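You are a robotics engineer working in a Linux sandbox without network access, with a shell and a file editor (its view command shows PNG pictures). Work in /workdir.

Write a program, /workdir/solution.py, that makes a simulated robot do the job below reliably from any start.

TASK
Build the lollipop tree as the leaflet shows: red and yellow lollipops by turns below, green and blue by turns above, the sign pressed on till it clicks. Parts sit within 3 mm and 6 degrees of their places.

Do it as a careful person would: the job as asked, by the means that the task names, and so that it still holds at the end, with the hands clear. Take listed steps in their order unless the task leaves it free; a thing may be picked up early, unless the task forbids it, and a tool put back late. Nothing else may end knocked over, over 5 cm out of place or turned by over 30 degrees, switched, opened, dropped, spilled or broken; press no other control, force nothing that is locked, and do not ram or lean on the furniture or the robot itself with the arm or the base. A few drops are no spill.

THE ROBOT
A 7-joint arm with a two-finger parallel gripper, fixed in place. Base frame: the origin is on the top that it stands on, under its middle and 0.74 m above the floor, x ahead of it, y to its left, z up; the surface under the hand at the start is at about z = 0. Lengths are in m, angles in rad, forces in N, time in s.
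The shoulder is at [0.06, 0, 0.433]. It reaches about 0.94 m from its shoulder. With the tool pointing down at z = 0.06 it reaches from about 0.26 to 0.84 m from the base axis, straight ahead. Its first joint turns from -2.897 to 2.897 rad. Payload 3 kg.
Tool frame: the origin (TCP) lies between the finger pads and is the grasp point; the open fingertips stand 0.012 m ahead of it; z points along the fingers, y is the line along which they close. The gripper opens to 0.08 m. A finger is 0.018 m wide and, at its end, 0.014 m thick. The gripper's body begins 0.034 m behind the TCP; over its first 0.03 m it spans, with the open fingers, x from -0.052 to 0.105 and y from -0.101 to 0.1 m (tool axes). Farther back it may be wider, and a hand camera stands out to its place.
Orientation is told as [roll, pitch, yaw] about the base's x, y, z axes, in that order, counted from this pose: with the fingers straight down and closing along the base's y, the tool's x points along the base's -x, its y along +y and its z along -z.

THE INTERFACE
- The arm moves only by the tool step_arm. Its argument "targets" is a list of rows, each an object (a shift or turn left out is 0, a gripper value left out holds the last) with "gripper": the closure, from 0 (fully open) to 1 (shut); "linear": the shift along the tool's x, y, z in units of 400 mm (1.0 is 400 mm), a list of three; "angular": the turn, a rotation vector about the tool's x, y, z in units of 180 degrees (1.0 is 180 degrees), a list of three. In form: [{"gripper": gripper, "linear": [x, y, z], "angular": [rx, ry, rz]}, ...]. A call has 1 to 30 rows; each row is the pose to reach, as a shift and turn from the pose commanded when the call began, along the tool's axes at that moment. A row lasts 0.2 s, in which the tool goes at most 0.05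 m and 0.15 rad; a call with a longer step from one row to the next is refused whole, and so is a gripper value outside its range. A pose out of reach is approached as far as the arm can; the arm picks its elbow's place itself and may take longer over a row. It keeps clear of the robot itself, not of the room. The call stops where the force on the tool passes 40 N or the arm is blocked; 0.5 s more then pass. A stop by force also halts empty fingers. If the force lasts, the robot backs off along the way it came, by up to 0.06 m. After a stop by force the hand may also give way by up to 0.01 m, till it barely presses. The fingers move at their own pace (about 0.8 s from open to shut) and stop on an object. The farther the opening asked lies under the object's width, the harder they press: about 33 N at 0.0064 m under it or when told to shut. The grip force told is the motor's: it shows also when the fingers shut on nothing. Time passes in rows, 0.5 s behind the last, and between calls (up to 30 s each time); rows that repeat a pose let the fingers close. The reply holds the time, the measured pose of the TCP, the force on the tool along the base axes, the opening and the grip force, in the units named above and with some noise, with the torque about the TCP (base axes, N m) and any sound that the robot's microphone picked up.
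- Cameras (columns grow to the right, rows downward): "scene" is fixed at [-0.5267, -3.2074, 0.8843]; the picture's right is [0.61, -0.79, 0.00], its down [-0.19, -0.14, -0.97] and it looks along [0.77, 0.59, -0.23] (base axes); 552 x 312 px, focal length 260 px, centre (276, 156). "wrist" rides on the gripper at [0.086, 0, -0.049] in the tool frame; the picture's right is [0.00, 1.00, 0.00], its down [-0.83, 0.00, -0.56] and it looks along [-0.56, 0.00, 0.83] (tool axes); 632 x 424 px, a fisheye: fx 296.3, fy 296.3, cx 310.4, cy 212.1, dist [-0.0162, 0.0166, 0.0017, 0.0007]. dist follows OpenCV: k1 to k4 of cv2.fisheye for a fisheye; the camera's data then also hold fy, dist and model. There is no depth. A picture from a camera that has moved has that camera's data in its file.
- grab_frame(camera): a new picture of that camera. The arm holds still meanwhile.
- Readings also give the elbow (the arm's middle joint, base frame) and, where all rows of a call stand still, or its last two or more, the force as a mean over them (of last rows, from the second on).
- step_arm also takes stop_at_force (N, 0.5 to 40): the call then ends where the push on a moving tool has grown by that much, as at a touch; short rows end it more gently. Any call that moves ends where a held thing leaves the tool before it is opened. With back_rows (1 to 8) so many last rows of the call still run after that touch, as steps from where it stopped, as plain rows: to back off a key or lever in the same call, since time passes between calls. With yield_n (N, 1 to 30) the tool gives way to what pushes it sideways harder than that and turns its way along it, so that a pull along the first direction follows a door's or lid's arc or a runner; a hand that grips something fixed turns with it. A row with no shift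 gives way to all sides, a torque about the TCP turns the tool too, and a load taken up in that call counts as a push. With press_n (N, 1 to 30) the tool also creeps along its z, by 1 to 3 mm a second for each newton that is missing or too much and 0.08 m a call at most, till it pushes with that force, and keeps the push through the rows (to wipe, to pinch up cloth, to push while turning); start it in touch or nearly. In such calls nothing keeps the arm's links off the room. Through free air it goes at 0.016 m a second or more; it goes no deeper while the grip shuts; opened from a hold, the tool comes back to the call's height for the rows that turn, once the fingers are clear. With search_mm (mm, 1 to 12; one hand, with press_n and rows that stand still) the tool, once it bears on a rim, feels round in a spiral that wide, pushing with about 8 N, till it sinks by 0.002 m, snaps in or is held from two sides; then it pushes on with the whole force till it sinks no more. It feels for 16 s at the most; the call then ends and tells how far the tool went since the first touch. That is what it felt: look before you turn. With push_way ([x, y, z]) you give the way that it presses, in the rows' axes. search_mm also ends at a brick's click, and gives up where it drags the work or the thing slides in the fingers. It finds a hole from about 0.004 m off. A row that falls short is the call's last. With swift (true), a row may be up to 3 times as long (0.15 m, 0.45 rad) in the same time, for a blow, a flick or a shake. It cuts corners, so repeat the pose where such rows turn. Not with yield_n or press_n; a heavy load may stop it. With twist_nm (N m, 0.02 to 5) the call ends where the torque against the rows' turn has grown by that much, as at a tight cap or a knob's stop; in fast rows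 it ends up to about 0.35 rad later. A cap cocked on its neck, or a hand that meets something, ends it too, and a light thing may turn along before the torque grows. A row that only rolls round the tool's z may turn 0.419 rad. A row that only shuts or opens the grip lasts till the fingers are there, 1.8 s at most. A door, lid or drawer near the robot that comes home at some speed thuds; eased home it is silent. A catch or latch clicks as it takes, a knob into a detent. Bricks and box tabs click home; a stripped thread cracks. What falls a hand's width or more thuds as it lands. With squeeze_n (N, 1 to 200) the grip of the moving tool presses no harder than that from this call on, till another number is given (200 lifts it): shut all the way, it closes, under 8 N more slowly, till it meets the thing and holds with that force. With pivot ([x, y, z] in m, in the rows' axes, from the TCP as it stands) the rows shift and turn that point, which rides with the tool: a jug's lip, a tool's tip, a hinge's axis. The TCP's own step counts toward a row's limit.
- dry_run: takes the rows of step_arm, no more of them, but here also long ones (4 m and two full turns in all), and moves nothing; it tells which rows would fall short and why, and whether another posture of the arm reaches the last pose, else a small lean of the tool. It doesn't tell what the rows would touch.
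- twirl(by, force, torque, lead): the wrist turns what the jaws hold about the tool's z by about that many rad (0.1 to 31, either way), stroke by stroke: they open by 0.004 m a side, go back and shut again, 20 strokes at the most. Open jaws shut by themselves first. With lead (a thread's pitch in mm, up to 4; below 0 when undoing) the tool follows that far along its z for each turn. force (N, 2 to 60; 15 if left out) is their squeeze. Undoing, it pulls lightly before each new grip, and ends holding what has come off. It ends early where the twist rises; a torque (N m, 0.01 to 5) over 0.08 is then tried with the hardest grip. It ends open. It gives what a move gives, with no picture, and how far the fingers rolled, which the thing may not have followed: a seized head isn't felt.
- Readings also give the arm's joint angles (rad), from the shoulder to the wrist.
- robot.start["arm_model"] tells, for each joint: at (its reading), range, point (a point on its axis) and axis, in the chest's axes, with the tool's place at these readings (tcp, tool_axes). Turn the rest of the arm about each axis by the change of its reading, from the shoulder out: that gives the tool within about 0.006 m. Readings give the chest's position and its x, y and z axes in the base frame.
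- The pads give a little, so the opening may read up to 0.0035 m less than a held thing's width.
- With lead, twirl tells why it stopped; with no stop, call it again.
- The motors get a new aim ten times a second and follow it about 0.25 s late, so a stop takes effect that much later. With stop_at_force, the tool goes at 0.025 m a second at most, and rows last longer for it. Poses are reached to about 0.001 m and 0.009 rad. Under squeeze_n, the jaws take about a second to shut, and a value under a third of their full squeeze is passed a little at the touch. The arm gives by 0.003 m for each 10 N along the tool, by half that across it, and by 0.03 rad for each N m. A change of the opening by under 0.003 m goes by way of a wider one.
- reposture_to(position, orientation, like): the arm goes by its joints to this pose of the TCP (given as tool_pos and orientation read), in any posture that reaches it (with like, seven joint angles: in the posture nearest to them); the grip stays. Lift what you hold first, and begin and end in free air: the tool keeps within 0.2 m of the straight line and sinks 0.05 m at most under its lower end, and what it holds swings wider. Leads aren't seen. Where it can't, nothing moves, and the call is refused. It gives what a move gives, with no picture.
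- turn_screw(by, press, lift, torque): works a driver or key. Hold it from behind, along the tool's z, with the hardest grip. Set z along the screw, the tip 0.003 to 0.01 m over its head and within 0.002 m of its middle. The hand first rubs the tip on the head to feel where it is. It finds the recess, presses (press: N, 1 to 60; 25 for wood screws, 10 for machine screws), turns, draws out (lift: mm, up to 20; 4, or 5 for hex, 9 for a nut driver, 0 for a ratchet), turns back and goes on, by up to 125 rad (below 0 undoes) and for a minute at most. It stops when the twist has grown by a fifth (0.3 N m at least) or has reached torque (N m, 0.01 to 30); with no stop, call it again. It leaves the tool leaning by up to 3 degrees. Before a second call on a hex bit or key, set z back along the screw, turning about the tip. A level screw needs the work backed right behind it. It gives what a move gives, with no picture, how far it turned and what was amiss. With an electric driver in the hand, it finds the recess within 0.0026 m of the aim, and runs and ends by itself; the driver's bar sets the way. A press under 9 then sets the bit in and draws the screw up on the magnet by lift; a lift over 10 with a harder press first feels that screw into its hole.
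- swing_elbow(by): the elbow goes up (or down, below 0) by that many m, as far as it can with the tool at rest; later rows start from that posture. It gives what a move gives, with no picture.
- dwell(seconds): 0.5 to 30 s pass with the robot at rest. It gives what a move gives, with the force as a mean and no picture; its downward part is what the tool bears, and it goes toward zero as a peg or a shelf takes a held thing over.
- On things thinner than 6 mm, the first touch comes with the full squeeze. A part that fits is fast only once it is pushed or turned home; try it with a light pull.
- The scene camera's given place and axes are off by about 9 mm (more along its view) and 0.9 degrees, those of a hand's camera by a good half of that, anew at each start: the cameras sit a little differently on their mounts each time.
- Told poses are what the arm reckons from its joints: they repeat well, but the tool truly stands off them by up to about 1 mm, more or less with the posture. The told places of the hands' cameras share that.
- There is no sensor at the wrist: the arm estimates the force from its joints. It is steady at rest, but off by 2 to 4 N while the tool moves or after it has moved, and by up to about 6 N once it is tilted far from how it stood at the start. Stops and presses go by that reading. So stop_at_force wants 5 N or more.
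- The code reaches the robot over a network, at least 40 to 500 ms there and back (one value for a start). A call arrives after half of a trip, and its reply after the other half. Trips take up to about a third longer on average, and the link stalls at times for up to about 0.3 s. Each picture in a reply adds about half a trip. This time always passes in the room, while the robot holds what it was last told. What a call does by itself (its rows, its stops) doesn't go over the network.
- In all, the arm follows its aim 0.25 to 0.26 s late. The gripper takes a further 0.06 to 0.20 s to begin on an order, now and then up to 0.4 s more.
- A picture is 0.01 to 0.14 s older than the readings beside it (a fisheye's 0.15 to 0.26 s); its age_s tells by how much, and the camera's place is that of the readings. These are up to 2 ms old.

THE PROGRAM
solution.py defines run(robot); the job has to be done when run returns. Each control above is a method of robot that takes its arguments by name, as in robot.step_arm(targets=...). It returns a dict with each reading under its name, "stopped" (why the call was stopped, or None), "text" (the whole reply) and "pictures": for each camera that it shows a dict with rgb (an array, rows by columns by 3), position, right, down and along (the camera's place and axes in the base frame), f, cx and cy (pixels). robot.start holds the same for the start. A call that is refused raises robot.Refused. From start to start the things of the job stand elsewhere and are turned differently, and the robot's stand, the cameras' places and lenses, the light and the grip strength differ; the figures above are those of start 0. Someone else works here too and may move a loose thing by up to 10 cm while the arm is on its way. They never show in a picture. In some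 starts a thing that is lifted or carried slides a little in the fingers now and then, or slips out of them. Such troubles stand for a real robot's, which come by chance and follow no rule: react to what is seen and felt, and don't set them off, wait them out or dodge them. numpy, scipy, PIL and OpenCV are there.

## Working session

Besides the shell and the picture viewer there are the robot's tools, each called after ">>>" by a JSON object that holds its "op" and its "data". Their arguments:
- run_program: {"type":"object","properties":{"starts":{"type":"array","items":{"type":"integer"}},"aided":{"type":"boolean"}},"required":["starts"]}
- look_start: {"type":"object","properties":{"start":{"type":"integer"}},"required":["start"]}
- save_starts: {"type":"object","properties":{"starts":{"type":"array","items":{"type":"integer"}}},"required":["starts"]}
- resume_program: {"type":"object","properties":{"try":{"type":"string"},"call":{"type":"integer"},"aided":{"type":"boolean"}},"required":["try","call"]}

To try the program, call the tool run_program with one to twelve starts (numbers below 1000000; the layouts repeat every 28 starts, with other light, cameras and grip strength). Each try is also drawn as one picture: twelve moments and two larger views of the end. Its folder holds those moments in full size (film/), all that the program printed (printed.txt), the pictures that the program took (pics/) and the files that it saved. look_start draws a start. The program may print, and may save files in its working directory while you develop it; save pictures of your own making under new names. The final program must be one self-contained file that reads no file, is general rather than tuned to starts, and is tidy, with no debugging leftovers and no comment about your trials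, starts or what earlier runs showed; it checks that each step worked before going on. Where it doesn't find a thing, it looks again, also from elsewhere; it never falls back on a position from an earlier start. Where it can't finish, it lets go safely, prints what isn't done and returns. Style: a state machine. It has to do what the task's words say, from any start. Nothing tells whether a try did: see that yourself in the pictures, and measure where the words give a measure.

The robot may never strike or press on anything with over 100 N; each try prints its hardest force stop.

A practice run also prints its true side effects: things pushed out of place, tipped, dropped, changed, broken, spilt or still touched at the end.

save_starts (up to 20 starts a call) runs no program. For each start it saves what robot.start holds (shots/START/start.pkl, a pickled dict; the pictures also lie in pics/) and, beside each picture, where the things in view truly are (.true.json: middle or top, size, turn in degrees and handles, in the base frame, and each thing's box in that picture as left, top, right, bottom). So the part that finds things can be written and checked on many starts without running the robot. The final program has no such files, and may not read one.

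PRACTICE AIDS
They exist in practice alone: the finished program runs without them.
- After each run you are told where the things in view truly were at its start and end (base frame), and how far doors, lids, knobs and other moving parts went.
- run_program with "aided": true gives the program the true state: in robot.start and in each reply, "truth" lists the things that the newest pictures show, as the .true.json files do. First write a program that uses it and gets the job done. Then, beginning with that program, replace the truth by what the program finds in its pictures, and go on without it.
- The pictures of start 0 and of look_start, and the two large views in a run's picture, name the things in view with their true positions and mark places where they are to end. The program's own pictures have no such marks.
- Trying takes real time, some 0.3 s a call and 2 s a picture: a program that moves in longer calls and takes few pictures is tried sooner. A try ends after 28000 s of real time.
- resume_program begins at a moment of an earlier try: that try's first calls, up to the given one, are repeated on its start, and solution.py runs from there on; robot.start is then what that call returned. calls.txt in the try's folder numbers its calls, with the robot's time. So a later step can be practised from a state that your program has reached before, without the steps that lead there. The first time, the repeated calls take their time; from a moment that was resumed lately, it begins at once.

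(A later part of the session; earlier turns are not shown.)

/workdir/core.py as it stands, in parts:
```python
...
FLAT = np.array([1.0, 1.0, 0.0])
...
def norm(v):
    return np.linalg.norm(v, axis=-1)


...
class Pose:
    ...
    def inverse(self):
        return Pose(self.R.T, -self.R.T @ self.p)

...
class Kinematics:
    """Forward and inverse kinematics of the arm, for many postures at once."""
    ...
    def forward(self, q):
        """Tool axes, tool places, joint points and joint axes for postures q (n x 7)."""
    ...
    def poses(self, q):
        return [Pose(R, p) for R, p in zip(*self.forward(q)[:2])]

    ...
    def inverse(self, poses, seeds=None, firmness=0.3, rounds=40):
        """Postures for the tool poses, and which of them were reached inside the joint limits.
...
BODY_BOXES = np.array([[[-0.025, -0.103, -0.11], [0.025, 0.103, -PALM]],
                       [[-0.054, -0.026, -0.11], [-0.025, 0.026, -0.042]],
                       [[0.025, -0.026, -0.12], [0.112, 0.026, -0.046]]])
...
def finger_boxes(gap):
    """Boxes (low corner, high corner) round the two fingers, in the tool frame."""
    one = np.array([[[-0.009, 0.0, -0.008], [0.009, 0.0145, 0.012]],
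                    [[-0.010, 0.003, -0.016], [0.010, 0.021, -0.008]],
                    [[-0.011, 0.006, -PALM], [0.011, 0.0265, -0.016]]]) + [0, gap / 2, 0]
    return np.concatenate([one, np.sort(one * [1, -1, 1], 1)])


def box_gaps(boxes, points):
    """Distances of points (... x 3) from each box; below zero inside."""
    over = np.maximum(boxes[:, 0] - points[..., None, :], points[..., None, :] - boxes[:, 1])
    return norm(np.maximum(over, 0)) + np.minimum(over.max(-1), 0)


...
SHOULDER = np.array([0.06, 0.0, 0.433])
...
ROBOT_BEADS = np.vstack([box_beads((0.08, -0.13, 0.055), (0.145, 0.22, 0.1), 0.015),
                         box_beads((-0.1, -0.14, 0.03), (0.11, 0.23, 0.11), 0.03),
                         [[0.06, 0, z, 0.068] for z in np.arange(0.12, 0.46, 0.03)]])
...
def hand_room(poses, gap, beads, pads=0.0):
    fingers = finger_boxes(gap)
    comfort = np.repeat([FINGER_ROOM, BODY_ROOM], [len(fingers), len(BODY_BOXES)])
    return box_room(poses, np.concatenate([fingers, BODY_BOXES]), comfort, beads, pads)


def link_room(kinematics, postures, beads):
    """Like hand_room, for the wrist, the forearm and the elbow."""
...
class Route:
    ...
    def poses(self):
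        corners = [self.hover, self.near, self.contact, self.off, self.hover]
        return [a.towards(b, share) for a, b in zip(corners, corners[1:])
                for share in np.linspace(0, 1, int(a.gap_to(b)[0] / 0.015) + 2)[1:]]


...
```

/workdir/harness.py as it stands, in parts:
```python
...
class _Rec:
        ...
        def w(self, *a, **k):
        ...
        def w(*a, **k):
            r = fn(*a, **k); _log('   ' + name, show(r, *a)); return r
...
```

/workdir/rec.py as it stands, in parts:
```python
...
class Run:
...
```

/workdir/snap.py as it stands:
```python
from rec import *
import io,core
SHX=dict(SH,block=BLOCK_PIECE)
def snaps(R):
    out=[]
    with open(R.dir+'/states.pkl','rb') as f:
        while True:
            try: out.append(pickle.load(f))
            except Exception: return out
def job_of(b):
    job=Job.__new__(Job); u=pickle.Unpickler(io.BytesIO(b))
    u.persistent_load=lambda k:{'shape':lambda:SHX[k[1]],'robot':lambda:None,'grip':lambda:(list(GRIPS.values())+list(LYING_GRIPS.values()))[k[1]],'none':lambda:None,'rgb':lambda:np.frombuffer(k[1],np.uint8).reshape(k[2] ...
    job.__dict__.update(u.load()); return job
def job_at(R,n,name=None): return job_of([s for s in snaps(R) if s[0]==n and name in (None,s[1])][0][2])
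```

```bash
cd /workdir && sed -n 360,400p runs/021_start19/log.txt | cut -c1-170; cat > t_x.py <<'E'
from snap import *
R=Run('021s19'); job=job_at(R,441,'gauge') if 0 else None
S=snaps(R); s=[s for s in S if s[0]<=444][-1]; job=job_of(s[2]); b=job.bench; K=b.kinematics
print(b.table.p,np.degrees(b.table.yaw),b.wall)
for n in list(range(440,449))+list(range(524,530)):
    c=R.calls[n]
    if c[0]=='reposture_to':
        q=np.array(c[1]['like']); print(n,'like',q,np.array(c[1]['position']))
    if isinstance(c[2],dict) and 'joint angles' in c[2]:
        q=np.array(c[2]['joint angles']); pts=K.forward(q)[2][0]
        print(n,c[0],q,np.array(c[2]['tool_pos']),'depth',b.table.inverse()(pts)[:,0], (c[2]['stopped'] or '')[:50])
print(R.calls[445][2]['text'])
E
python3 t_x.py
```

```text
   twist -0.7
[421] t=714 release red lollipop
[423] t=717 check red lollipop
   fit@424 large tier x1 score 0.81 shift [-0.0, -0.4, 0.4] turn [-1.8, 2.0, 0.1]
[424] t=717 choose red lollipop
   route red lollipop [321.0, -35.8, 89.0] (large tier 6.0) ( 3.14 (0.5 0.0)) 0.5 [-0.11 -0.07 -0.    2.79 -0.07  0.92 -3.2 ] 14.9s
[424] t=717 approach red lollipop
   travel [0.2, 0.33, 0.33, 0.21]
   fit@430 red lollipop x1 score 0.85 shift [-0.2, -0.5, 0.0] turn [0.2, -0.1, -0.0]
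   fit@432 red lollipop x1 score 0.83 shift [0.5, -0.4, 0.6] turn [0.4, -0.1, -0.0]
   fit@432 red lollipop x1 score 0.83 shift [0.5, -0.4, 0.6] turn [0.4, -0.1, -0.0]
   fit@434 red lollipop x1 score 0.85 shift [0.7, -0.0, 0.5] turn [-0.1, -0.2, 0.4]
[434] t=747 grasp red lollipop
[437] t=753 gauge red lollipop
   has_moved False
   fit@438 held red lollipop x1 score 0.73 shift [-0.1, -0.5, -0.0] turn [-0.7, 1.0, -0.0]
   gauged [-1.4, 0.6, 0.6]
   SETBACK The red lollipop is not clearly seen in the fingers. | 
[438] t=753 recover red lollipop
[439] t=754 gauge red lollipop
   has_moved False
   fit@440 held red lollipop x1 score 0.65 shift [-0.2, -0.6, 0.0] turn [-0.8, 1.2, 0.0]
   gauged None
   SETBACK The red lollipop is not clearly seen in the fingers. | 
[440] t=754 recover red lollipop
[441] t=756 gauge red lollipop
   has_moved False
   fit@442 held red lollipop x1 score 0.54 shift [-0.2, -0.9, -0.0] turn [-1.1, 1.1, -0.0]
   gauged [-1.6, 0.7, 0.7]
   travel [0.27, 0.27, 0.39, 0.39]
   REFUSED reposture_to it found no way there; nothing moved
   travel [0.37, 0.37, 0.39, 0.39]
   call 445 reposture_to stopped: the arm was blocked (forearm on something outside); the comm heard: None [-0.7, 2.6, 0.6]
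   travel [0.41, 0.41, 0.39, 0.39]
   call 446 reposture_to stopped: the arm was blocked (forearm on something outside); the comm heard: None [0.1, 3.0, 0.2]
   travel [0.41, 0.41, 0.39, 0.39]
   call 447 reposture_to stopped: the arm was blocked (forearm on something outside); the comm heard: None [0.3, 2.3, -1.9]
   SETBACK The red lollipop is not clearly seen in the fingers. | the arm was blocked (forearm on something outside); the commanded pose
[447] t=769 recover red lollipop
[448] t=770 survey red lollipop
[449] t=770 search red lollipop
[ 0.66 -0.    0.  ] -135.0 [[-35.2  -35.86   0.4   50.  ]]
441 step_arm [-0.12 -0.26  0.02  2.78 -0.05  1.12 -3.23] [ 0.33 -0.04  0.27] depth [0.42 0.42 0.47 0.42 0.24 0.24 0.23] 
443 like [-0.45 -0.82  0.34  2.88  0.3   1.32 -0.83] [ 0.31 -0.01  0.37]
443 reposture_to [-0.41 -0.82  0.31  2.88  0.28  1.31 -0.81] [ 0.31 -0.01  0.37] depth [0.42 0.42 0.51 0.46 0.28 0.28 0.25] 
444 like [-0.77 -1.38  0.66  2.98  0.65  1.51  1.57] [ 0.28 -0.01  0.39]
445 like [ 0.67 -1.38 -0.66  2.98 -0.65  1.52 -1.68] [ 0.28 -0.01  0.39]
445 reposture_to [ 0.04 -1.07 -0.13  2.92 -0.14  1.39 -1.32] [ 0.28 -0.03  0.41] depth [0.42 0.42 0.63 0.61 0.33 0.33 0.28] the arm was blocked (forearm on something outside)
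446 like [ 0.67 -1.38 -0.66  2.98 -0.65  1.52 -0.88] [ 0.28 -0.01  0.39]
446 reposture_to [ 0.04 -1.08 -0.12  2.93 -0.14  1.39 -1.32] [ 0.28 -0.03  0.41] depth [0.42 0.42 0.63 0.61 0.33 0.33 0.28] the arm was blocked (forearm on something outside)
447 like [ 0.67 -1.38 -0.66  2.98 -0.65  1.51 -2.58] [ 0.28 -0.01  0.39]
447 reposture_to [ 0.02 -1.1  -0.11  2.94 -0.14  1.39 -1.48] [ 0.28 -0.03  0.41] depth [0.42 0.42 0.63 0.61 0.33 0.33 0.28] the arm was blocked (forearm on something outside)
448 step_arm [ 0.03 -1.1  -0.11  2.86 -0.13  1.47 -1.48] [ 0.28 -0.03  0.44] depth [0.42 0.42 0.63 0.61 0.33 0.33 0.28] 
524 like [ 0.49 -0.81 -0.41  2.63 -0.36  1.59 -3.02] [ 0.33 -0.03  0.45]
524 reposture_to [ 0.49 -0.81 -0.41  2.63 -0.36  1.59 -3.01] [ 0.33 -0.03  0.45] depth [0.42 0.42 0.64 0.6  0.27 0.27 0.23] 
525 like [ 1.04 -1.44 -0.82  2.91 -0.81  1.6  -2.97] [0.3  0.03 0.39]
525 reposture_to [ 0.49 -0.88 -0.41  2.69 -0.39  1.55 -3.08] [ 0.32 -0.03  0.44] depth [0.42 0.42 0.65 0.62 0.28 0.28 0.23] the arm was blocked (forearm on something outside)
526 like [ 1.04 -1.44 -0.82  2.91 -0.81  1.6  -1.17] [0.3  0.03 0.39]
526 reposture_to [ 0.53 -0.91 -0.46  2.7  -0.41  1.56 -2.93] [ 0.32 -0.03  0.44] depth [0.42 0.42 0.66 0.63 0.29 0.29 0.24] the arm was blocked (forearm on something outside)
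527 like [-0.17 -1.27  0.24  2.84  0.27  1.64 -1.02] [0.25 0.05 0.47]
528 like [ 1.05 -1.44 -0.82  2.91 -0.81  1.6  -0.37] [0.3  0.03 0.39]
528 reposture_to [ 0.53 -0.91 -0.46  2.7  -0.41  1.56 -2.9 ] [ 0.32 -0.03  0.44] depth [0.42 0.42 0.66 0.63 0.29 0.29 0.24] the arm was blocked (forearm on something outside)
529 like [ 1.04 -1.44 -0.82  2.91 -0.81  1.6  -2.07] [0.3  0.03 0.39]
529 reposture_to [ 0.54 -0.91 -0.46  2.7  -0.41  1.56 -2.9 ] [ 0.32 -0.03  0.44] depth [0.42 0.42 0.66 0.63 0.29 0.29 0.24] the arm was blocked (forearm on something outside)
clock: 764.5
tool_pos: [0.2799, -0.028, 0.4115]
orientation: [0.098, 0.049, 1.346]
contact_force: [-0.7, 2.6, 0.6]
moment: [-0.23, -0.13, 0.13]
finger_gap: 0.0308
grip_force: 35.4
joint angles: [0.044, -1.072, -0.127, 2.925, -0.14, 1.391, -1.321]
elbow: [-0.1771, -0.0211, 0.6561]
the forearm leant on something, up to 154 N
chest position: [0.0, 0.0001, 0.4331]
chest axes: [[1.0, 0.0, 0.0], [0.0, 1.0, 0.0], [0.0, 0.0, 1.0]]
hardest press of base, trunk or arm so far: 152 N
stops so far: 1
stopped: the arm was blocked (forearm on something outside); the commanded pose is now the measured one
```

```bash
cd /workdir && for s in 6 19 3; do grep -h "gauged" runs/021_start$s/log.txt | awk '{$1="";print}' | tr -d '\n'; echo; done; grep -n "held.*lollipop" -A1 runs/021_start19/log.txt | grep -B1 "gauged None" | grep fit | cut -c1-120;  grep -n "held.*lollipop" -A1 runs/021_start3/log.txt | grep -B1 "gauged None" | grep fit | cut -c1-120
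```

```text
 [-0.2, -0.3, -0.5] [0.4, 0.9, 0.1] [-0.1, 0.1, -0.5] [0.7, 0.5, -0.8] [-1.5, 0.3, -1.0] [-1.6, 0.2, -0.9] [-0.3, -0.3, -0.4] [0.3, 0.2, 0.2] [0.2, 0.7, -0.2] [-0.6, 0.2, -0.5] [0.6, 0.5, -0.5] [-0.9, 0.1, 0.3] [-1.7, -0.2, 0.5] [-1.8, -0.2, 0.8] [0.5, 0.5, 0.2] [-0.6, -0.3, -0.4] [-1.2, -0.2, 0.2] None None None None None None [2.9, 2.8, -2.3] [3.1, 3.0, -2.3]
 [-0.2, -0.4, -0.1] [0.4, -0.8, -0.1] [0.6, 0.1, -0.4] [0.0, -0.7, -0.0] [0.5, 0.7, -0.2] [0.0, -0.3, -0.4] [-0.7, 0.4, -0.8] [0.0, 0.0, -0.5] [-1.4, 0.6, 0.6] None [-1.6, 0.7, 0.7] None None None [-2.0, 0.8, 0.7] [-2.4, 0.1, 1.1] [2.2, 0.9, -2.5] [2.0, 1.0, -2.2] [2.2, 1.1, -2.8] [2.0, 1.0, -2.4] [-1.9, 0.4, 0.9] None None None None None [-2.3, 1.0, 2.0] None None None None [-2.3, 0.7, 1.9] [1.0, 0.5, -0.6] [-0.0, -0.0, -0.1] [0.1, -0.0, -0.2] [-0.0, 0.3, -0.1] [-0.3, -0.6, -0.3] [-0.9, -0.0, -0.5] [0.0, 1.3, -0.7] None None None None None [-0.2, -0.1, 0.4] None None [0.9, 1.2, -1.3] None None [5.3, 1.0, -6.0] None [0.5, 0.7, -0.8]
 [-0.0, 0.0, 0.0] [0.2, 0.1, 0.2] [0.6, -0.1, -1.0] [0.1, -0.1, 0.1] [0.6, -5.0, -0.3] None None [0.8, -4.8, -0.4] [-0.4, 0.2, -0.7] [-0.4, 0.1, -0.5] [-0.1, -0.0, -0.3] [-0.5, 0.2, -0.7] [3.0, 0.2, -3.4] [2.8, 0.5, -3.0] [4.5, 0.2, -4.1] None None None None [-3.3, 3.7, 2.3] None None None None None None [-4.5, 1.7, 1.8] [6.9, 1.3, -3.1] None None [-8.8, 1.8, 3.3] [6.5, 1.6, -3.0] None [12.6, -0.7, -7.9] [-2.3, -0.2, 1.3] [10.8, -0.3, -6.6] None [12.5, -0.5, -7.9] [0.9, 0.2, -2.3] None None None [0.9, -0.2, -1.2] None None None None [1.0, -0.2, -1.3]
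381:   fit@440 held red lollipop x1 score 0.65 shift [-0.2, -0.6, 0.0] turn [-0.8, 1.2, 0.0]
414:   fit@475 held red lollipop x1 score 0.81 shift [-0.1, -0.5, -0.1] turn [-0.6, 1.6, -0.0]
418:   fit@478 held red lollipop x1 score 0.78 shift [-0.1, -0.5, -0.1] turn [-0.8, 1.5, 0.1]
422:   fit@482 held red lollipop x1 score 0.74 shift [-0.1, -0.6, -0.1] turn [-0.6, 1.6, 0.0]
543:   fit@577 held yellow lollipop x1 score 0.39 shift [0.2, -0.2, -0.4] turn [-2.7, -1.5, -0.0]
549:   fit@579 held yellow lollipop x1 score 0.65 shift [0.4, -0.3, -0.1] turn [-5.6, -3.7, -0.0]
577:   fit@613 held yellow lollipop x1 score 0.79 shift [0.5, -0.5, 0.1] turn [1.3, 2.0, -0.0]
581:   fit@616 held yellow lollipop x1 score 0.84 shift [0.4, -0.7, 0.1] turn [0.8, 2.2, 0.0]
585:   fit@620 held yellow lollipop x1 score 0.65 shift [-0.1, -0.6, -0.3] turn [0.8, 1.6, 0.1]
593:   fit@628 held yellow lollipop x1 score 0.75 shift [0.3, -0.4, 0.2] turn [1.4, 1.7, 0.0]
597:   fit@632 held yellow lollipop x1 score 0.81 shift [0.4, -0.5, 0.3] turn [1.4, 2.1, 0.1]
601:   fit@635 held yellow lollipop x1 score 0.72 shift [0.1, -0.6, -0.4] turn [0.8, 1.9, -0.0]
605:   fit@639 held yellow lollipop x1 score 0.69 shift [0.1, -0.4, -0.3] turn [1.1, 1.4, 0.1]
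809:   fit@837 held blue lollipop x1 score 0.98 shift [0.1, 0.0, -0.0] turn [-0.0, 0.4, -0.2]
813:   fit@840 held blue lollipop x1 score 0.95 shift [0.0, -0.1, -0.1] turn [-0.2, 0.2, -0.2]
817:   fit@844 held blue lollipop x1 score 0.87 shift [0.2, 0.1, 0.1] turn [0.2, 0.0, 0.1]
821:   fit@848 held blue lollipop x1 score 0.79 shift [-0.3, 0.3, -0.3] turn [0.1, -0.2, -0.2]
825:   fit@852 held blue lollipop x1 score 0.75 shift [-0.1, -0.1, -0.1] turn [0.2, -0.1, -0.0]
869:   fit@887 held green lollipop x1 score 0.77 shift [-0.3, 0.0, -0.3] turn [-0.5, -1.3, 0.4]
875:   fit@889 held green lollipop x1 score 0.74 shift [-0.2, -0.0, -0.2] turn [-0.6, -1.3, 0.3]
909:   fit@926 held green lollipop x1 score 0.98 shift [0.2, -0.5, -0.2] turn [-1.0, -0.5, 0.1]
913:   fit@929 held green lollipop x1 score 0.94 shift [0.1, -0.5, -0.2] turn [-1.0, -0.7, 0.2]
921:   fit@937 held green lollipop x1 score 0.79 shift [-0.2, -0.1, -0.3] turn [-0.8, -1.0, 0.1]
430:   fit@476 held yellow lollipop x1 score 0.80 shift [-0.6, -0.6, -1.0] turn [-2.6, 1.2, 0.1]
434:   fit@479 held yellow lollipop x1 score 0.75 shift [-0.5, -0.3, -0.9] turn [-2.5, 1.2, 0.2]
438:   fit@483 held yellow lollipop x1 score 0.75 shift [-0.2, -0.5, -0.4] turn [-2.1, 1.6, -0.0]
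442:   fit@487 held yellow lollipop x1 score 0.62 shift [-0.4, -0.4, -0.8] turn [-4.1, -1.7, 0.3]
450:   fit@495 held yellow lollipop x1 score 0.73 shift [-0.3, -0.5, -0.5] turn [-2.4, 1.6, 0.1]
454:   fit@498 held yellow lollipop x1 score 0.73 shift [-0.2, -0.5, -0.6] turn [-4.9, -3.2, 0.0]
459:   fit@502 held yellow lollipop x1 score 0.32 shift [-0.4, -2.0, -0.1] turn [0.6, 5.7, 0.0]
464:   fit@506 held yellow lollipop x1 score 0.57 shift [-0.0, -0.7, 0.1] turn [-2.2, 1.4, 0.0]
469:   fit@510 held yellow lollipop x1 score 0.40 shift [-0.2, -3.9, 0.3] turn [-2.0, 3.3, 0.0]
474:   fit@514 held yellow lollipop x1 score 0.43 shift [0.1, 0.4, -0.2] turn [0.2, -0.5, 0.0]
522:   fit@590 held yellow lollipop x1 score 0.49 shift [0.5, 0.6, -0.2] turn [12.0, 0.2, -0.1]
528:   fit@596 held yellow lollipop x1 score 0.79 shift [0.3, 0.2, -0.1] turn [7.3, -1.3, -0.3]
556:   fit@616 held yellow lollipop x1 score 0.48 shift [0.6, 0.5, -0.2] turn [12.8, 1.2, 0.0]
572:   fit@632 held yellow lollipop x1 score 0.52 shift [0.3, 1.0, -0.2] turn [5.5, 1.3, 0.1]
710:   fit@845 held red lollipop x1 score 0.97 shift [0.1, 0.0, -0.1] turn [0.0, -0.0, -0.2]
715:   fit@848 held red lollipop x1 score 0.94 shift [0.0, 0.0, -0.1] turn [0.0, 0.0, -0.2]
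720:   fit@852 held red lollipop x1 score 0.92 shift [0.0, -0.0, -0.1] turn [0.0, 0.0, -0.3]
730:   fit@860 held red lollipop x1 score 0.77 shift [-0.0, -0.0, -0.0] turn [-0.1, -0.1, -0.1]
735:   fit@864 held red lollipop x1 score 0.98 shift [0.1, 0.0, -0.1] turn [0.0, -0.0, -0.2]
740:   fit@867 held red lollipop x1 score 0.95 shift [0.1, 0.0, -0.1] turn [0.1, 0.1, -0.1]
745:   fit@871 held red lollipop x1 score 0.93 shift [0.2, -0.1, -0.1] turn [-2.6, -4.8, -0.2]
```

```bash
cd /workdir && python3 rec.py 021s19 8 1.0 240,20,156,250 440 475 478 577 613 616 628 632 837 840 844 887 926 929 937 438
```

```text
(no output)
```

View /workdir/tmp/m1.png

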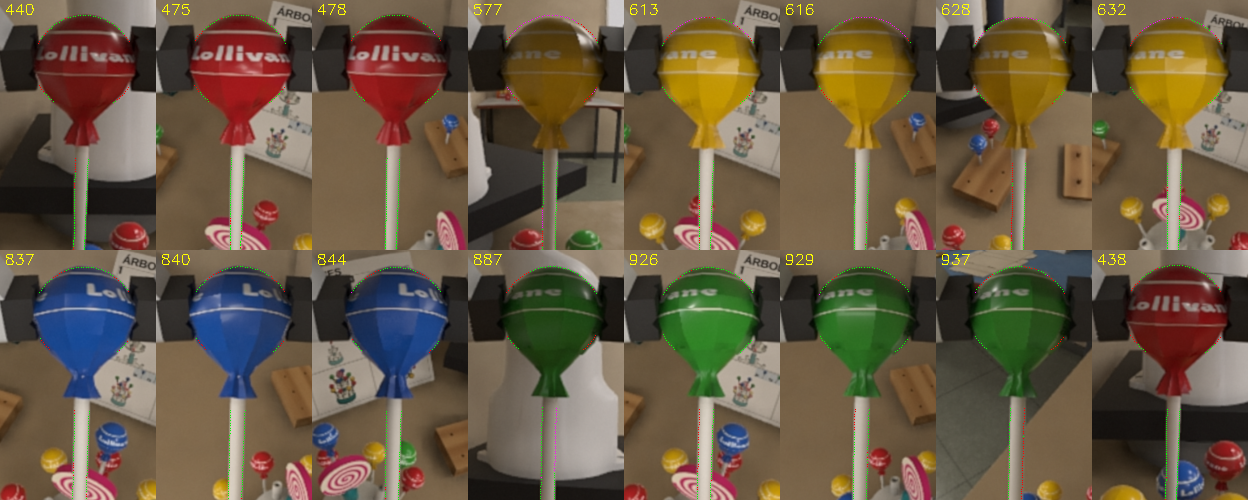

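```bash
cd /workdir && python3 rec.py 021s19 8 2.1 284,215,74,130 440 475 478 577 613 616 628 632 837 840 844 887 926 929 937 438 524 563 566 575
```

```text
(no output)
```

View /workdir/tmp/m1.png

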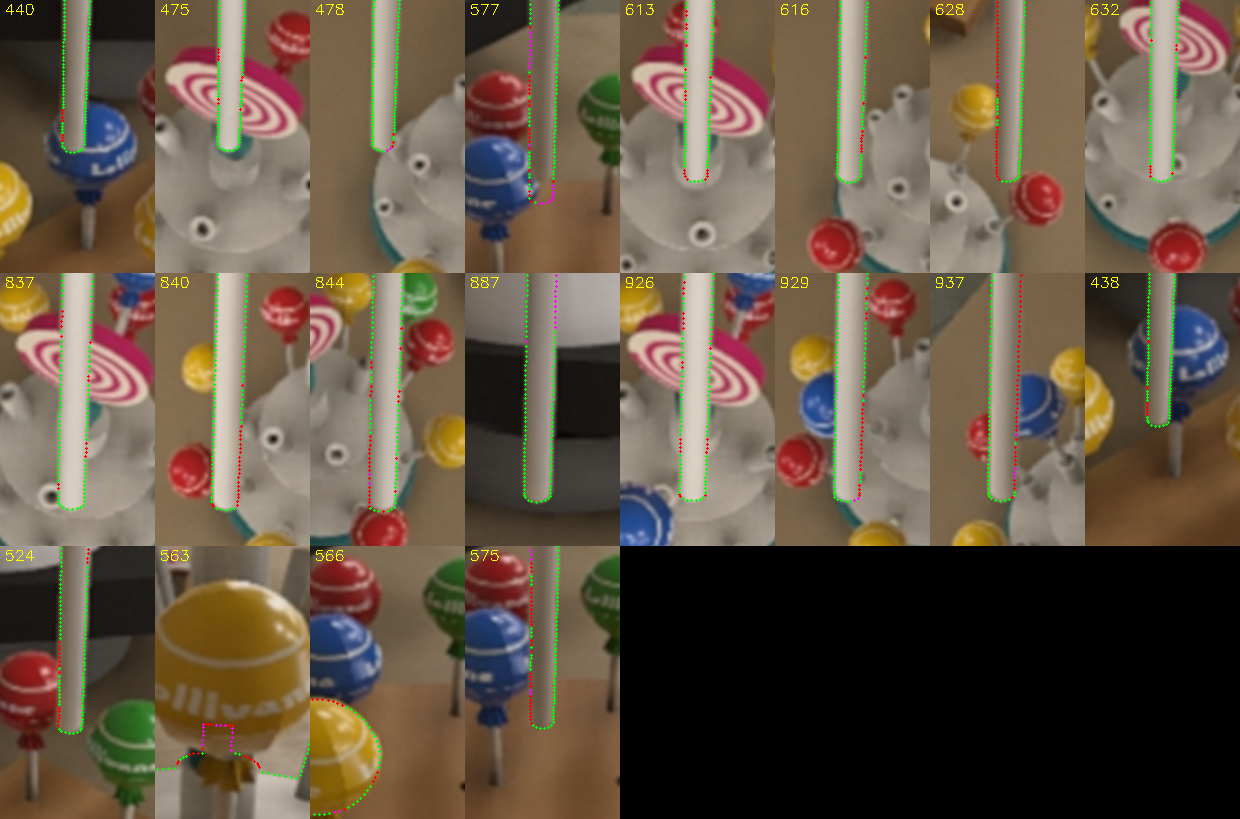

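```bash
cd /workdir && sed -n 36,100p runs/021_start3/log.txt | cut -c1-170 | grep -v "travel \["
```

```text
   fit@52 held large tier x1 score 0.96 shift [0.0, 0.1, 0.0] turn [0.0, -0.0, 0.1]
   has_moved False
   fit@52 foot x1 score 1.00 shift [-0.1, -0.1, 0.0] turn [-0.0, -0.0, 0.0]
[53] t=98 thread large tier
   push -0.1
[55] t=106 release large tier
[57] t=110 check large tier
   fit@58 large tier x1 score 0.94 shift [0.5, 0.1, 0.4] turn [-0.3, 0.1, 0.2]
[58] t=110 choose large tier
   route spacer [397.9, 156.4, 12.0]  ( 2.97 (0.25 0.0)) 0.02 [ 0.38  0.19  0.03  2.66  0.26  0.53 -2.8 ] 0.4s
[58] t=110 approach spacer
   fit@64 spacer x1 score 1.00 shift [-0.9, -2.8, -0.2] turn [-0.3, 0.7, 0.0]
   fit@66 spacer x1 score 1.00 shift [0.6, -0.2, 1.5] turn [0.3, 0.0, 0.0]
   fit@68 spacer x1 score 0.98 shift [0.2, -0.2, 0.3] turn [0.1, 0.2, 0.0]
[68] t=125 grasp spacer
[71] t=130 gauge spacer
   fit@72 held spacer x1 score 0.88 shift [-0.1, 0.1, 0.3] turn [-0.4, -3.0, 0.0]
   has_moved False
   fit@72 held spacer x1 score 0.88 shift [-0.1, 0.1, 0.3] turn [-0.4, -3.0, 0.0]
   gauged [0.2, 0.1, 0.2]
[72] t=130 carry spacer
   route spacer [397.8, 153.2, 13.7]  0.52 0.0 [-0.31  0.27  0.    2.1   0.    1.07 -3.14] 2.6s
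[73] t=133 align spacer
   fit@75 held spacer x1 score 1.00 shift [0.6, -0.1, -1.0] turn [-0.4, 1.7, -0.0]
   has_moved False
   fit@75 large tier x1 score 0.97 shift [1.1, 0.1, 0.4] turn [-0.2, 0.1, 0.0]
   fit@77 held spacer x1 score 1.00 shift [0.2, -0.1, -0.8] turn [0.1, 2.1, 0.0]
   has_moved False
   fit@77 large tier x1 score 0.97 shift [-0.3, -0.1, 0.2] turn [-0.0, 0.2, -0.0]
   fit@79 held spacer x1 score 0.99 shift [0.2, -0.1, -0.8] turn [0.1, 2.4, 0.0]
   has_moved False
   fit@79 large tier x1 score 0.99 shift [0.3, -0.0, 0.4] turn [-0.0, 0.2, -0.0]
[80] t=140 thread spacer
   call 81 step_arm stopped: stopped in row 29: the force on the tool changed by as much  heard: None [-1.2, -1.1, 0.9]
   push 28.2
   SETBACK The spacer did not go onto the pole. | stopped in row 29: the force on the tool changed by as much as was ask
[81] t=146 recover spacer
[82] t=150 gauge spacer
   fit@83 held spacer x1 score 1.00 shift [0.7, -0.2, -1.0] turn [-0.3, 1.6, 0.0]
   has_moved False
   fit@83 held spacer x1 score 1.00 shift [0.7, -0.2, -1.0] turn [-0.3, 1.6, 0.0]
   gauged [0.6, -0.1, -1.0]
[83] t=150 carry spacer
   route spacer [397.8, 153.2, 13.7]  3.67 0.0 [-0.31  0.09 -0.    2.53 -0.04  0.25  0.04] 6.5s
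[85] t=156 align spacer
   fit@87 held spacer x1 score 0.82 shift [0.6, 0.1, -1.8] turn [1.6, 2.9, -0.0]
   has_moved False
   fit@87 large tier x1 score 0.99 shift [-0.9, 0.5, 0.1] turn [-0.1, 0.1, 0.1]
   fit@89 held spacer x1 score 0.80 shift [-0.1, 0.1, -0.0] turn [0.7, -0.2, 0.0]
   has_moved False
   fit@89 large tier x1 score 0.99 shift [0.1, -0.2, 0.3] turn [-0.0, 0.0, -0.0]
[90] t=161 thread spacer
   push 0.9
[92] t=171 release spacer
[94] t=174 check spacer
   fit@95 spacer x1 score 0.72 shift [-0.7, -0.1, -0.0] turn [0.0, 0.0, 0.0]
[95] t=174 choose spacer
   route small tier [439.5, 30.2, 0.0]  ( 2.44 (0.0 0.0)) 0.13 [ 0.08  0.2  -0.    2.76 -0.    0.17 -1.82] 0.2s
[95] t=174 approach small tier
   fit@101 small tier x1 score 0.99 shift [-0.7, -2.2, 0.4] turn [-0.1, 0.2, -0.0]
   fit@103 small tier x1 score 0.99 shift [0.1, -0.1, 0.5] turn [0.0, -0.1, 0.0]
```

```bash
cd /workdir && sed -n 326,415p runs/021_start3/log.txt | cut -c1-170 | grep -v "travel \["
```

```text
   fit@312 large tier x1 score 0.82 shift [-0.3, -0.7, 0.2] turn [1.5, -1.9, -3.0]
[312] t=530 choose yellow lollipop
   route yellow lollipop [252.3, -51.5, 89.0] (large tier 2.0) ( 4.19 (-0.2 0.0)) 2.0 [-0.47  0.06 -0.15  2.75 -2.59 -0.4  -2.19] 18.5s
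[312] t=530 approach yellow lollipop
   fit@319 yellow lollipop x1 score 1.00 shift [-1.5, -3.3, -0.0] turn [0.3, 0.2, -0.0]
   SETBACK The hand did not get through. | 
[320] t=564 recover yellow lollipop
[321] t=567 survey yellow lollipop
[323] t=568 search yellow lollipop
[350] t=606 take_stock yellow lollipop
   loose [('red lo', [268.1, -96.2, 89.0]), ('red lo', [191.6, -20.8, 89.0]), ('yellow', [220.9, -111.7, 89.0]), ('yellow', [253.1, -51.5, 89.0]), ('green ', [563.3, -444
[350] t=606 choose yellow lollipop
   route yellow lollipop [220.9, -111.7, 89.0] (large tier 2.0) ( 4.19 (0.2 0.0)) 1.96 [-0.46  0.08  0.2   2.73  2.62 -0.43 -0.83] 19.6s
[350] t=606 approach yellow lollipop
   fit@356 yellow lollipop x1 score 1.00 shift [-2.0, -1.6, 0.1] turn [0.2, 0.1, -0.0]
   SETBACK The hand did not get through. | 
[357] t=650 recover yellow lollipop
[358] t=653 survey yellow lollipop
[360] t=654 search yellow lollipop
[386] t=689 take_stock yellow lollipop
   loose [('red lo', [189.3, -19.9, 89.0]), ('red lo', [267.2, -95.8, 89.0]), ('yellow', [219.9, -111.9, 89.0]), ('yellow', [251.9, -50.9, 89.0]), ('green ', [238.1, -4.2
[386] t=689 choose yellow lollipop
   route yellow lollipop [251.9, -50.9, 89.0] (large tier 2.0) ( 1.22 (0.2 0.0)) 1.95 [-0.39  0.09 -0.21  2.72 -2.62 -0.44  0.83] 19.6s
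[386] t=689 approach yellow lollipop
   fit@392 yellow lollipop x1 score 0.00 shift [-0.1, -2.1, 0.0] turn [0.1, -0.7, -0.1]
   fit@392 yellow lollipop x1 score 0.00 shift [-0.1, -2.1, 0.0] turn [0.1, -0.7, -0.1]
   SETBACK The yellow lollipop is not where it was. | 
[392] t=729 recover yellow lollipop
[393] t=730 survey yellow lollipop
[395] t=732 search yellow lollipop
[430] t=779 take_stock yellow lollipop
   loose [('red lo', [189.7, -19.9, 89.0]), ('red lo', [267.2, -96.1, 89.0]), ('yellow', [219.7, -111.8, 89.0]), ('yellow', [252.2, -51.2, 89.0]), ('green ', [563.2, -444
[430] t=779 choose yellow lollipop
   route yellow lollipop [252.2, -51.2, 89.0] (large tier 2.0) ( 2.62 (0.6 0.15)) 1.47 [-0.27 -0.06 -0.    2.8   0.02  1.02 -2.86] 18.7s
[430] t=779 approach yellow lollipop
   fit@436 yellow lollipop x1 score 0.80 shift [-1.8, -1.1, -0.0] turn [0.9, -0.3, -0.3]
   fit@436 yellow lollipop x1 score 0.80 shift [-1.8, -1.1, -0.0] turn [0.9, -0.3, -0.3]
   fit@438 yellow lollipop x1 score 0.93 shift [-0.6, -0.7, -0.2] turn [0.5, 0.1, -0.4]
   fit@440 yellow lollipop x1 score 0.76 shift [-1.4, 0.6, -0.3] turn [0.1, 0.5, -0.0]
   fit@440 yellow lollipop x1 score 0.76 shift [-1.4, 0.6, -0.3] turn [0.1, 0.5, -0.0]
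[440] t=828 grasp yellow lollipop
[443] t=834 gauge yellow lollipop
   has_moved False
   fit@444 held yellow lollipop x1 score 0.68 shift [-0.4, -0.3, -1.1] turn [-1.7, -2.2, 0.1]
   gauged [3.0, 0.2, -3.4]
   SETBACK The yellow lollipop is not clearly seen in the fingers. | 
[444] t=834 recover yellow lollipop
[445] t=835 gauge yellow lollipop
   has_moved False
   fit@446 held yellow lollipop x1 score 0.67 shift [-0.5, -0.6, -1.0] turn [-1.9, -1.9, 0.1]
   gauged [2.8, 0.5, -3.0]
   SETBACK The yellow lollipop is not clearly seen in the fingers. | 
[446] t=835 recover yellow lollipop
[447] t=837 gauge yellow lollipop
   has_moved False
   fit@448 held yellow lollipop x1 score 0.67 shift [-0.4, -0.5, -0.7] turn [-2.4, -3.2, 0.1]
   gauged [4.5, 0.2, -4.1]
   SETBACK The yellow lollipop is not clearly seen in the fingers. | 
[448] t=837 recover yellow lollipop
```

```bash
cd /workdir && cat > t_x.py <<'E'
from snap import *
R=Run('021s3')
for n in (317,318,320,321,355,357):
    c=R.calls[n]
    print(n,c[0],{k:(v if k!='targets' else (len(v),np.round(np.array(v[-1].get('linear',0))*400,1))) for k,v in c[1].items()})
    if n in(320,357): print(c[2]['text'])
    else: print(c[2]['tool_pos'],c[2]['orientation'],c[2]['joint angles'])
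s=[s for s in snaps(R) if s[0]==312][-1]; job=job_of(s[2]); K=job.bench.kinematics; print(K.low,K.high)
r=job.route
q=r.posture
for p in (r.hover,r.near,r.contact,r.off):
    q,ok=K.inverse([p],[q]); q=q[0]; print(p.p,q,ok)
E
python3 t_x.py; sed -n 770,840p runs/021_start3/log.txt | cut -c1-170 | grep "route\|SETB\|fit"
```

```text
317 step_arm {'targets': (1, np.int64(0))}
[0.2899, -0.0633, 0.2136] [0.0, 0.197, -2.096] [-0.316, 0.063, -0.312, 2.754, -2.569, -0.407, -2.211]
318 step_arm {'targets': (2, array([ 0.3,  0.2, -0.3])), 'stop_at_force': 12.0}
[0.2907, -0.0624, 0.2141] [0.0, 0.197, -2.096] [-0.311, 0.063, -0.311, 2.752, -2.571, -0.408, -2.203]
320 step_arm {'targets': (11, array([-38.1, -38.7,  80.1])), 'stop_at_force': 12.0}
clock: 564.5
tool_pos: [0.2518, -0.0618, 0.1377]
orientation: [-0.007, 0.211, -2.094]
contact_force: [-0.4, -0.3, 0.9]
moment: [0.04, 0.01, -0.15]
finger_gap: 0.0409
grip_force: 0.1
joint angles: [-1.424, 0.339, 0.463, 2.909, -2.173, -0.045, -2.993]
elbow: [0.1219, -0.1672, 0.7072]
out of reach, approached as far as the arm can: row 10 (row 10: the arm would meet the robot's body; short by 0.011 m and 0.0 rad)
joints allow a turn about the tool's z of: [1.222, -1.396]
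chest position: [-0.0, 0.0, 0.433]
chest axes: [[1.0, 0.0, 0.0], [0.0, 1.0, 0.0], [0.0, 0.0, 1.0]]
321 step_arm {'targets': (10, array([ 33.4,  32.6, -70.5]))}
[0.2895, -0.0629, 0.2134] [0.001, 0.198, -2.096] [-0.456, 0.061, -0.168, 2.754, -2.587, -0.401, -2.189]
355 step_arm {'targets': (2, array([-0.5, -0.4,  0. ])), 'stop_at_force': 12.0}
[0.2537, -0.1335, 0.2135] [0.002, -0.2, -2.093] [-0.457, 0.08, 0.199, 2.733, 2.621, -0.433, -0.824]
357 step_arm {'targets': (11, array([ 24.3, -40.5,  82.2])), 'stop_at_force': 12.0}
clock: 650.0
tool_pos: [0.2243, -0.109, 0.1343]
orientation: [-0.002, -0.199, -2.096]
contact_force: [-0.9, 0.1, 1.3]
moment: [-0.14, -0.24, -0.11]
finger_gap: 0.0409
grip_force: 0.0
joint angles: [0.379, 0.333, -0.347, 2.899, 2.178, -0.066, -0.037]
elbow: [0.234, 0.0389, 0.7059]
out of reach, approached as far as the arm can: row 10 (row 10: the arm would meet the robot's body; short by 0.006 m and 0.0 rad)
joints allow a turn about the tool's z of: [0.0, 0.0]
chest position: [-0.0, 0.0, 0.433]
chest axes: [[1.0, 0.0, 0.0], [0.0, 1.0, 0.0], [0.0, 0.0, 1.0]]
[-2.86 -1.73 -2.86  0.1  -2.86 -0.58 -3.65] [2.86 1.73 2.86 3.04 2.86 3.12 2.08]
[ 0.29 -0.06  0.21] [-0.47  0.06 -0.15  2.75 -2.59 -0.4  -2.19] [ True]
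[ 0.25 -0.06  0.13] [-1.63  0.42  0.61  2.94 -2.15  0.07 -3.08] [ True]
[ 0.25 -0.05  0.09] [-1.69  0.64  0.63  2.88 -2.25  0.26 -3.05] [ True]
[ 0.25 -0.05  0.13] [-1.61  0.42  0.63  2.93 -2.16  0.08 -3.04] [ True]
   route red lollipop [188.2, -19.6, 89.0] (large tier 1.0) ( 2.44 (0.2 -0.15)) 3.74 [-0.45  0.04 -0.11  2.84 -2.74 -0.47 -0.26] 7.3s
   fit@900 red lollipop x1 score 0.79 shift [0.1, -2.2, -0.0] turn [0.2, -0.1, -0.1]
   fit@900 red lollipop x1 score 0.79 shift [0.1, -2.2, -0.0] turn [0.2, -0.1, -0.1]
   SETBACK The hand did not get through. | 
   route red lollipop [187.1, -20.7, 89.0] (large tier 1.0) ( 2.44 (0.2 -0.15)) 4.9 [-0.46  0.04 -0.11  2.84 -2.74 -0.47 -0.26] 7.0s
   fit@937 red lollipop x1 score 0.79 shift [1.1, -0.8, -0.1] turn [-0.0, 0.1, 0.0]
   fit@937 red lollipop x1 score 0.79 shift [1.1, -0.8, -0.1] turn [-0.0, 0.1, 0.0]
   SETBACK The hand did not get through. | 
   route red lollipop [189.2, -20.6, 89.0] (large tier 1.0) ( 2.79 (0.0 0.15)) 3.84 [ 0.51 -0.04 -0.33  2.89  2.76 -0.4   0.89] 8.4s
   fit@974 red lollipop x1 score 0.75 shift [-1.5, -1.4, 0.0] turn [-0.1, -0.0, -0.0]
   fit@974 red lollipop x1 score 0.75 shift [-1.5, -1.4, 0.0] turn [-0.1, -0.0, -0.0]
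   SETBACK The hand did not get through. | 
   route red lollipop [189.5, -22.1, 89.0] (large tier 1.0) ( 2.79 (0.0 0.15)) 4.72 [ 0.47 -0.04 -0.29  2.89  2.76 -0.39  0.88] 8.2s
   fit@1010 red lollipop x1 score 0.74 shift [-1.9, 0.0, -0.0] turn [0.1, 0.0, -0.0]
   fit@1010 red lollipop x1 score 0.74 shift [-1.9, 0.0, -0.0] turn [0.1, 0.0, -0.0]
   SETBACK The hand did not get through. | 
```

```bash
cd /workdir && cat > t_x.py <<'E'
from snap import *
import os
rows=[]
for d in sorted(glob.glob('runs/0[12][0-9]_start*')):
    if not os.path.exists(d+'/rec.pkl') or d<'runs/018': continue
    R=Run(d[5:]); K=Kinematics(R.calls[0][2]); qs=[]
    for n,c in enumerate(R.calls):
        if isinstance(c[2],dict) and 'joint angles' in c[2] and c[0] in('step_arm','reposture_to'):
            q=np.array(c[2]['joint angles']); t=c[2]['text']; qs.append(q)
            Rm,p,pts,ax=K.forward(q); w=pts[0,4]; r=norm((w-SHOULDER)*FLAT)
            short='out of reach' in t
            if short or r<0.2 and p[0,2]<0.15:
                why=[l for l in t.split('\n') if 'out of reach' in l]
                print(d[5:],n,q,p[0],'wrist r %.3f z %.2f'%(r,w[2]),'link %.2f hand %.2f'%(link_room(K,q[None],ROBOT_BEADS)[0],hand_room(K.poses(q),0.041,ROBOT_BEADS)[0]),why[0][48:130] if why else '')
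    qs=np.array(qs); print(d,'q2 min',qs[:,1].min().round(2),np.percentile(qs[:,1],2).round(2))
E
python3 t_x.py | cut -c1-230
```

```text
018_start0 34 [-0.02  0.6   0.02  2.9   0.03 -0.02  0.02] [0.26 0.   0.03] wrist r 0.189 z 0.26 link 3.06 hand 1.00 
018_start0 35 [-0.02  0.6   0.02  2.9   0.03 -0.02  0.02] [0.26 0.   0.03] wrist r 0.189 z 0.26 link 3.06 hand 1.00 
018_start0 36 [-0.02  0.43  0.03  2.97  0.03  0.08  0.02] [0.26 0.   0.07] wrist r 0.188 z 0.29 link 3.00 hand 1.00 
runs/018_start0 q2 min -0.37 -0.37
runs/018_start1 q2 min -0.39 -0.38
runs/018_start15 q2 min -0.41 -0.41
runs/018_start6 q2 min -0.46 -0.43
runs/019_start3 q2 min -0.5 -0.5
runs/019_start6 q2 min -0.51 -0.5
runs/020_start3 q2 min -0.5 -0.32
runs/020_start6 q2 min -0.77 -0.3
021_start19 676 [-0.17 -0.25 -0.05  2.77 -2.85 -0.57 -0.27] [0.29 0.01 0.29] wrist r 0.292 z 0.50 link 4.15 hand 1.00 row 4 (row 4: joint 5, 6 at its end (1 is at the shoulder); short by 0.009 m and 0
021_start19 679 [-0.17 -0.26 -0.05  2.77 -2.85 -0.57 -0.28] [0.29 0.01 0.29] wrist r 0.291 z 0.50 link 4.12 hand 1.00 row 1 (row 1: joint 5, 6 at its end (1 is at the shoulder); short by 0.007 m and 0
021_start19 682 [-0.17 -0.26 -0.05  2.77 -2.85 -0.57 -0.28] [0.29 0.01 0.29] wrist r 0.291 z 0.50 link 4.12 hand 1.00 row 1 (row 1: joint 5, 6 at its end (1 is at the shoulder); short by 0.007 m and 0
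runs/021_start19 q2 min -1.1 -0.96
021_start3 320 [-1.42  0.34  0.46  2.91 -2.17 -0.04 -2.99] [ 0.25 -0.06  0.14] wrist r 0.229 z 0.32 link 3.54 hand 1.00 row 10 (row 10: the arm would meet the robot's body; short by 0.011 m and 0.0 rad)
021_start3 357 [ 0.38  0.33 -0.35  2.9   2.18 -0.07 -0.04] [ 0.22 -0.11  0.13] wrist r 0.231 z 0.32 link 3.49 hand 1.00 row 10 (row 10: the arm would meet the robot's body; short by 0.006 m and 0.0 rad)
021_start3 683 [ 0.1   0.29 -0.24  2.84  2.43 -0.11 -2.04] [ 0.23 -0.11  0.14] wrist r 0.257 z 0.33 link 3.59 hand 0.98 row 10 (row 10: the arm would meet the robot's body; short by 0.012 m and 0.0 rad)
021_start3 901 [-0.71  0.27 -0.11  2.93 -2.4  -0.23 -0.88] [ 0.2  -0.03  0.15] wrist r 0.225 z 0.33 link 1.59 hand 1.00 row 8 (row 8: the arm would meet the robot's body; short by 0.005 m and 0.0 rad)
021_start3 938 [-0.72  0.27 -0.1   2.93 -2.41 -0.23 -0.87] [ 0.2  -0.03  0.15] wrist r 0.225 z 0.33 link 1.58 hand 1.00 row 8 (row 8: the arm would meet the robot's body; short by 0.005 m and 0.0 rad)
021_start3 975 [ 0.61  0.15 -0.26  2.96  2.63 -0.15  1.22] [ 0.2  -0.02  0.16] wrist r 0.224 z 0.35 link 1.14 hand 1.00 row 7 (row 7: the arm would meet the robot's body; short by 0.006 m and 0.0 rad)
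021_start3 1011 [ 0.59  0.15 -0.24  2.96  2.62 -0.15  1.22] [ 0.2  -0.02  0.16] wrist r 0.224 z 0.35 link 1.18 hand 1.00 row 7 (row 7: the arm would meet the robot's body; short by 0.007 m and 0.0 rad)
runs/021_start3 q2 min -0.99 -0.66
runs/021_start4 q2 min -1.0 -0.9
runs/021_start6 q2 min -0.8 -0.35
```

```bash
cd /workdir && cat > t_x.py <<'E'
from snap import *
import os
col=np.array([[0.06,0,z] for z in np.arange(0.1,0.46,0.005)])
for d in sorted(glob.glob('runs/0[12][0-9]_start*')):
    if not os.path.exists(d+'/rec.pkl') or d<'runs/018': continue
    R=Run(d[5:]); K=Kinematics(R.calls[0][2]); out=[]
    for n,c in enumerate(R.calls):
        if isinstance(c[2],dict) and 'joint angles' in c[2] and c[0] in('step_arm','reposture_to'):
            q=np.array(c[2]['joint angles']); t=c[2]['text']; P=K.poses(q)[0]
            g=box_gaps(BODY_BOXES,P.inverse()(col)); k=np.unravel_index(g.argmin(),g.shape)
            gp=box_gaps(np.concatenate([BODY_BOXES,finger_boxes(c[2]['finger_gap'])]),P.inverse()(ROBOT_BEADS[:-12,:3]))-ROBOT_BEADS[:-12,3:]
            Rm,p,pts,ax=K.forward(q); fl=[norm((pts[0,6]-dd*Rm[0,:,2]-SHOULDER)*FLAT) for dd in (0.03,0.14)]
            if "meet the robot" in t or g.min()<0.115: out.append((round(g.min(),3),k[1],round(col[k[0],2],2),round(gp.min(),3),np.round(fl,3),n,'STOP' if 'meet the robot' in t else '',P.p,round(q[4],1)))
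    for o in sorted(out,key=lambda o:o[0])[:16]: print(d[5:],*o)
E
python3 t_x.py | cut -c1-230
```

```text
018_start0 0.111 2 0.15 0.062 [0.24 0.28] 36  [0.26 0.   0.07] 0.0
018_start0 0.112 2 0.12 0.036 [0.25 0.28] 34  [0.26 0.   0.03] 0.0
018_start0 0.112 2 0.12 0.036 [0.25 0.28] 35  [0.26 0.   0.03] 0.0
021_start19 0.102 1 0.2 0.038 [0.16 0.16] 668  [0.22 0.   0.09] -2.5
021_start19 0.102 1 0.14 0.038 [0.16 0.16] 670  [0.22 0.   0.09] -2.5
021_start19 0.103 1 0.17 0.062 [0.16 0.16] 671  [0.22 0.   0.13] -2.4
021_start19 0.105 1 0.24 0.063 [0.16 0.16] 666  [ 0.22 -0.    0.13] -2.4
021_start3 0.088 2 0.19 0.073 [0.2 0.2] 683 STOP [ 0.23 -0.11  0.14] 2.4
021_start3 0.088 1 0.2 0.049 [0.16 0.18] 901 STOP [ 0.2  -0.03  0.15] -2.4
021_start3 0.088 1 0.2 0.049 [0.16 0.18] 938 STOP [ 0.2  -0.03  0.15] -2.4
021_start3 0.089 1 0.21 0.072 [0.15 0.16] 975 STOP [ 0.2  -0.02  0.16] 2.6
021_start3 0.09 1 0.21 0.073 [0.15 0.16] 1011 STOP [ 0.2  -0.02  0.16] 2.6
021_start3 0.094 0 0.17 0.056 [0.2 0.2] 357 STOP [ 0.22 -0.11  0.13] 2.2
021_start3 0.095 0 0.2 0.068 [0.2 0.2] 320 STOP [ 0.25 -0.06  0.14] -2.2
021_start3 0.106 2 0.46 0.315 [0.23 0.27] 1046  [ 0.25 -0.05  0.41] -0.0
021_start3 0.107 2 0.46 0.316 [0.23 0.27] 1045  [ 0.25 -0.05  0.41] -0.0
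021_start3 0.113 1 0.26 0.116 [0.18 0.2 ] 939  [ 0.23 -0.03  0.21] -2.7
021_start3 0.113 1 0.26 0.108 [0.18 0.2 ] 940  [ 0.23 -0.03  0.21] -2.7
021_start3 0.114 1 0.26 0.118 [0.18 0.2 ] 899  [ 0.23 -0.03  0.21] -2.7
021_start3 0.114 1 0.26 0.109 [0.18 0.2 ] 934  [ 0.23 -0.03  0.21] -2.7
021_start3 0.114 1 0.26 0.117 [0.18 0.2 ] 935  [ 0.23 -0.03  0.21] -2.7
021_start3 0.114 1 0.26 0.117 [0.18 0.2 ] 936  [ 0.23 -0.03  0.21] -2.7
021_start3 0.114 1 0.26 0.129 [0.18 0.18] 971  [ 0.23 -0.03  0.21] 2.8
021_start4 0.105 2 0.46 0.315 [0.23 0.26] 314  [ 0.25 -0.04  0.41] -0.0
021_start4 0.105 2 0.46 0.315 [0.23 0.26] 315  [ 0.25 -0.04  0.41] -0.0
```

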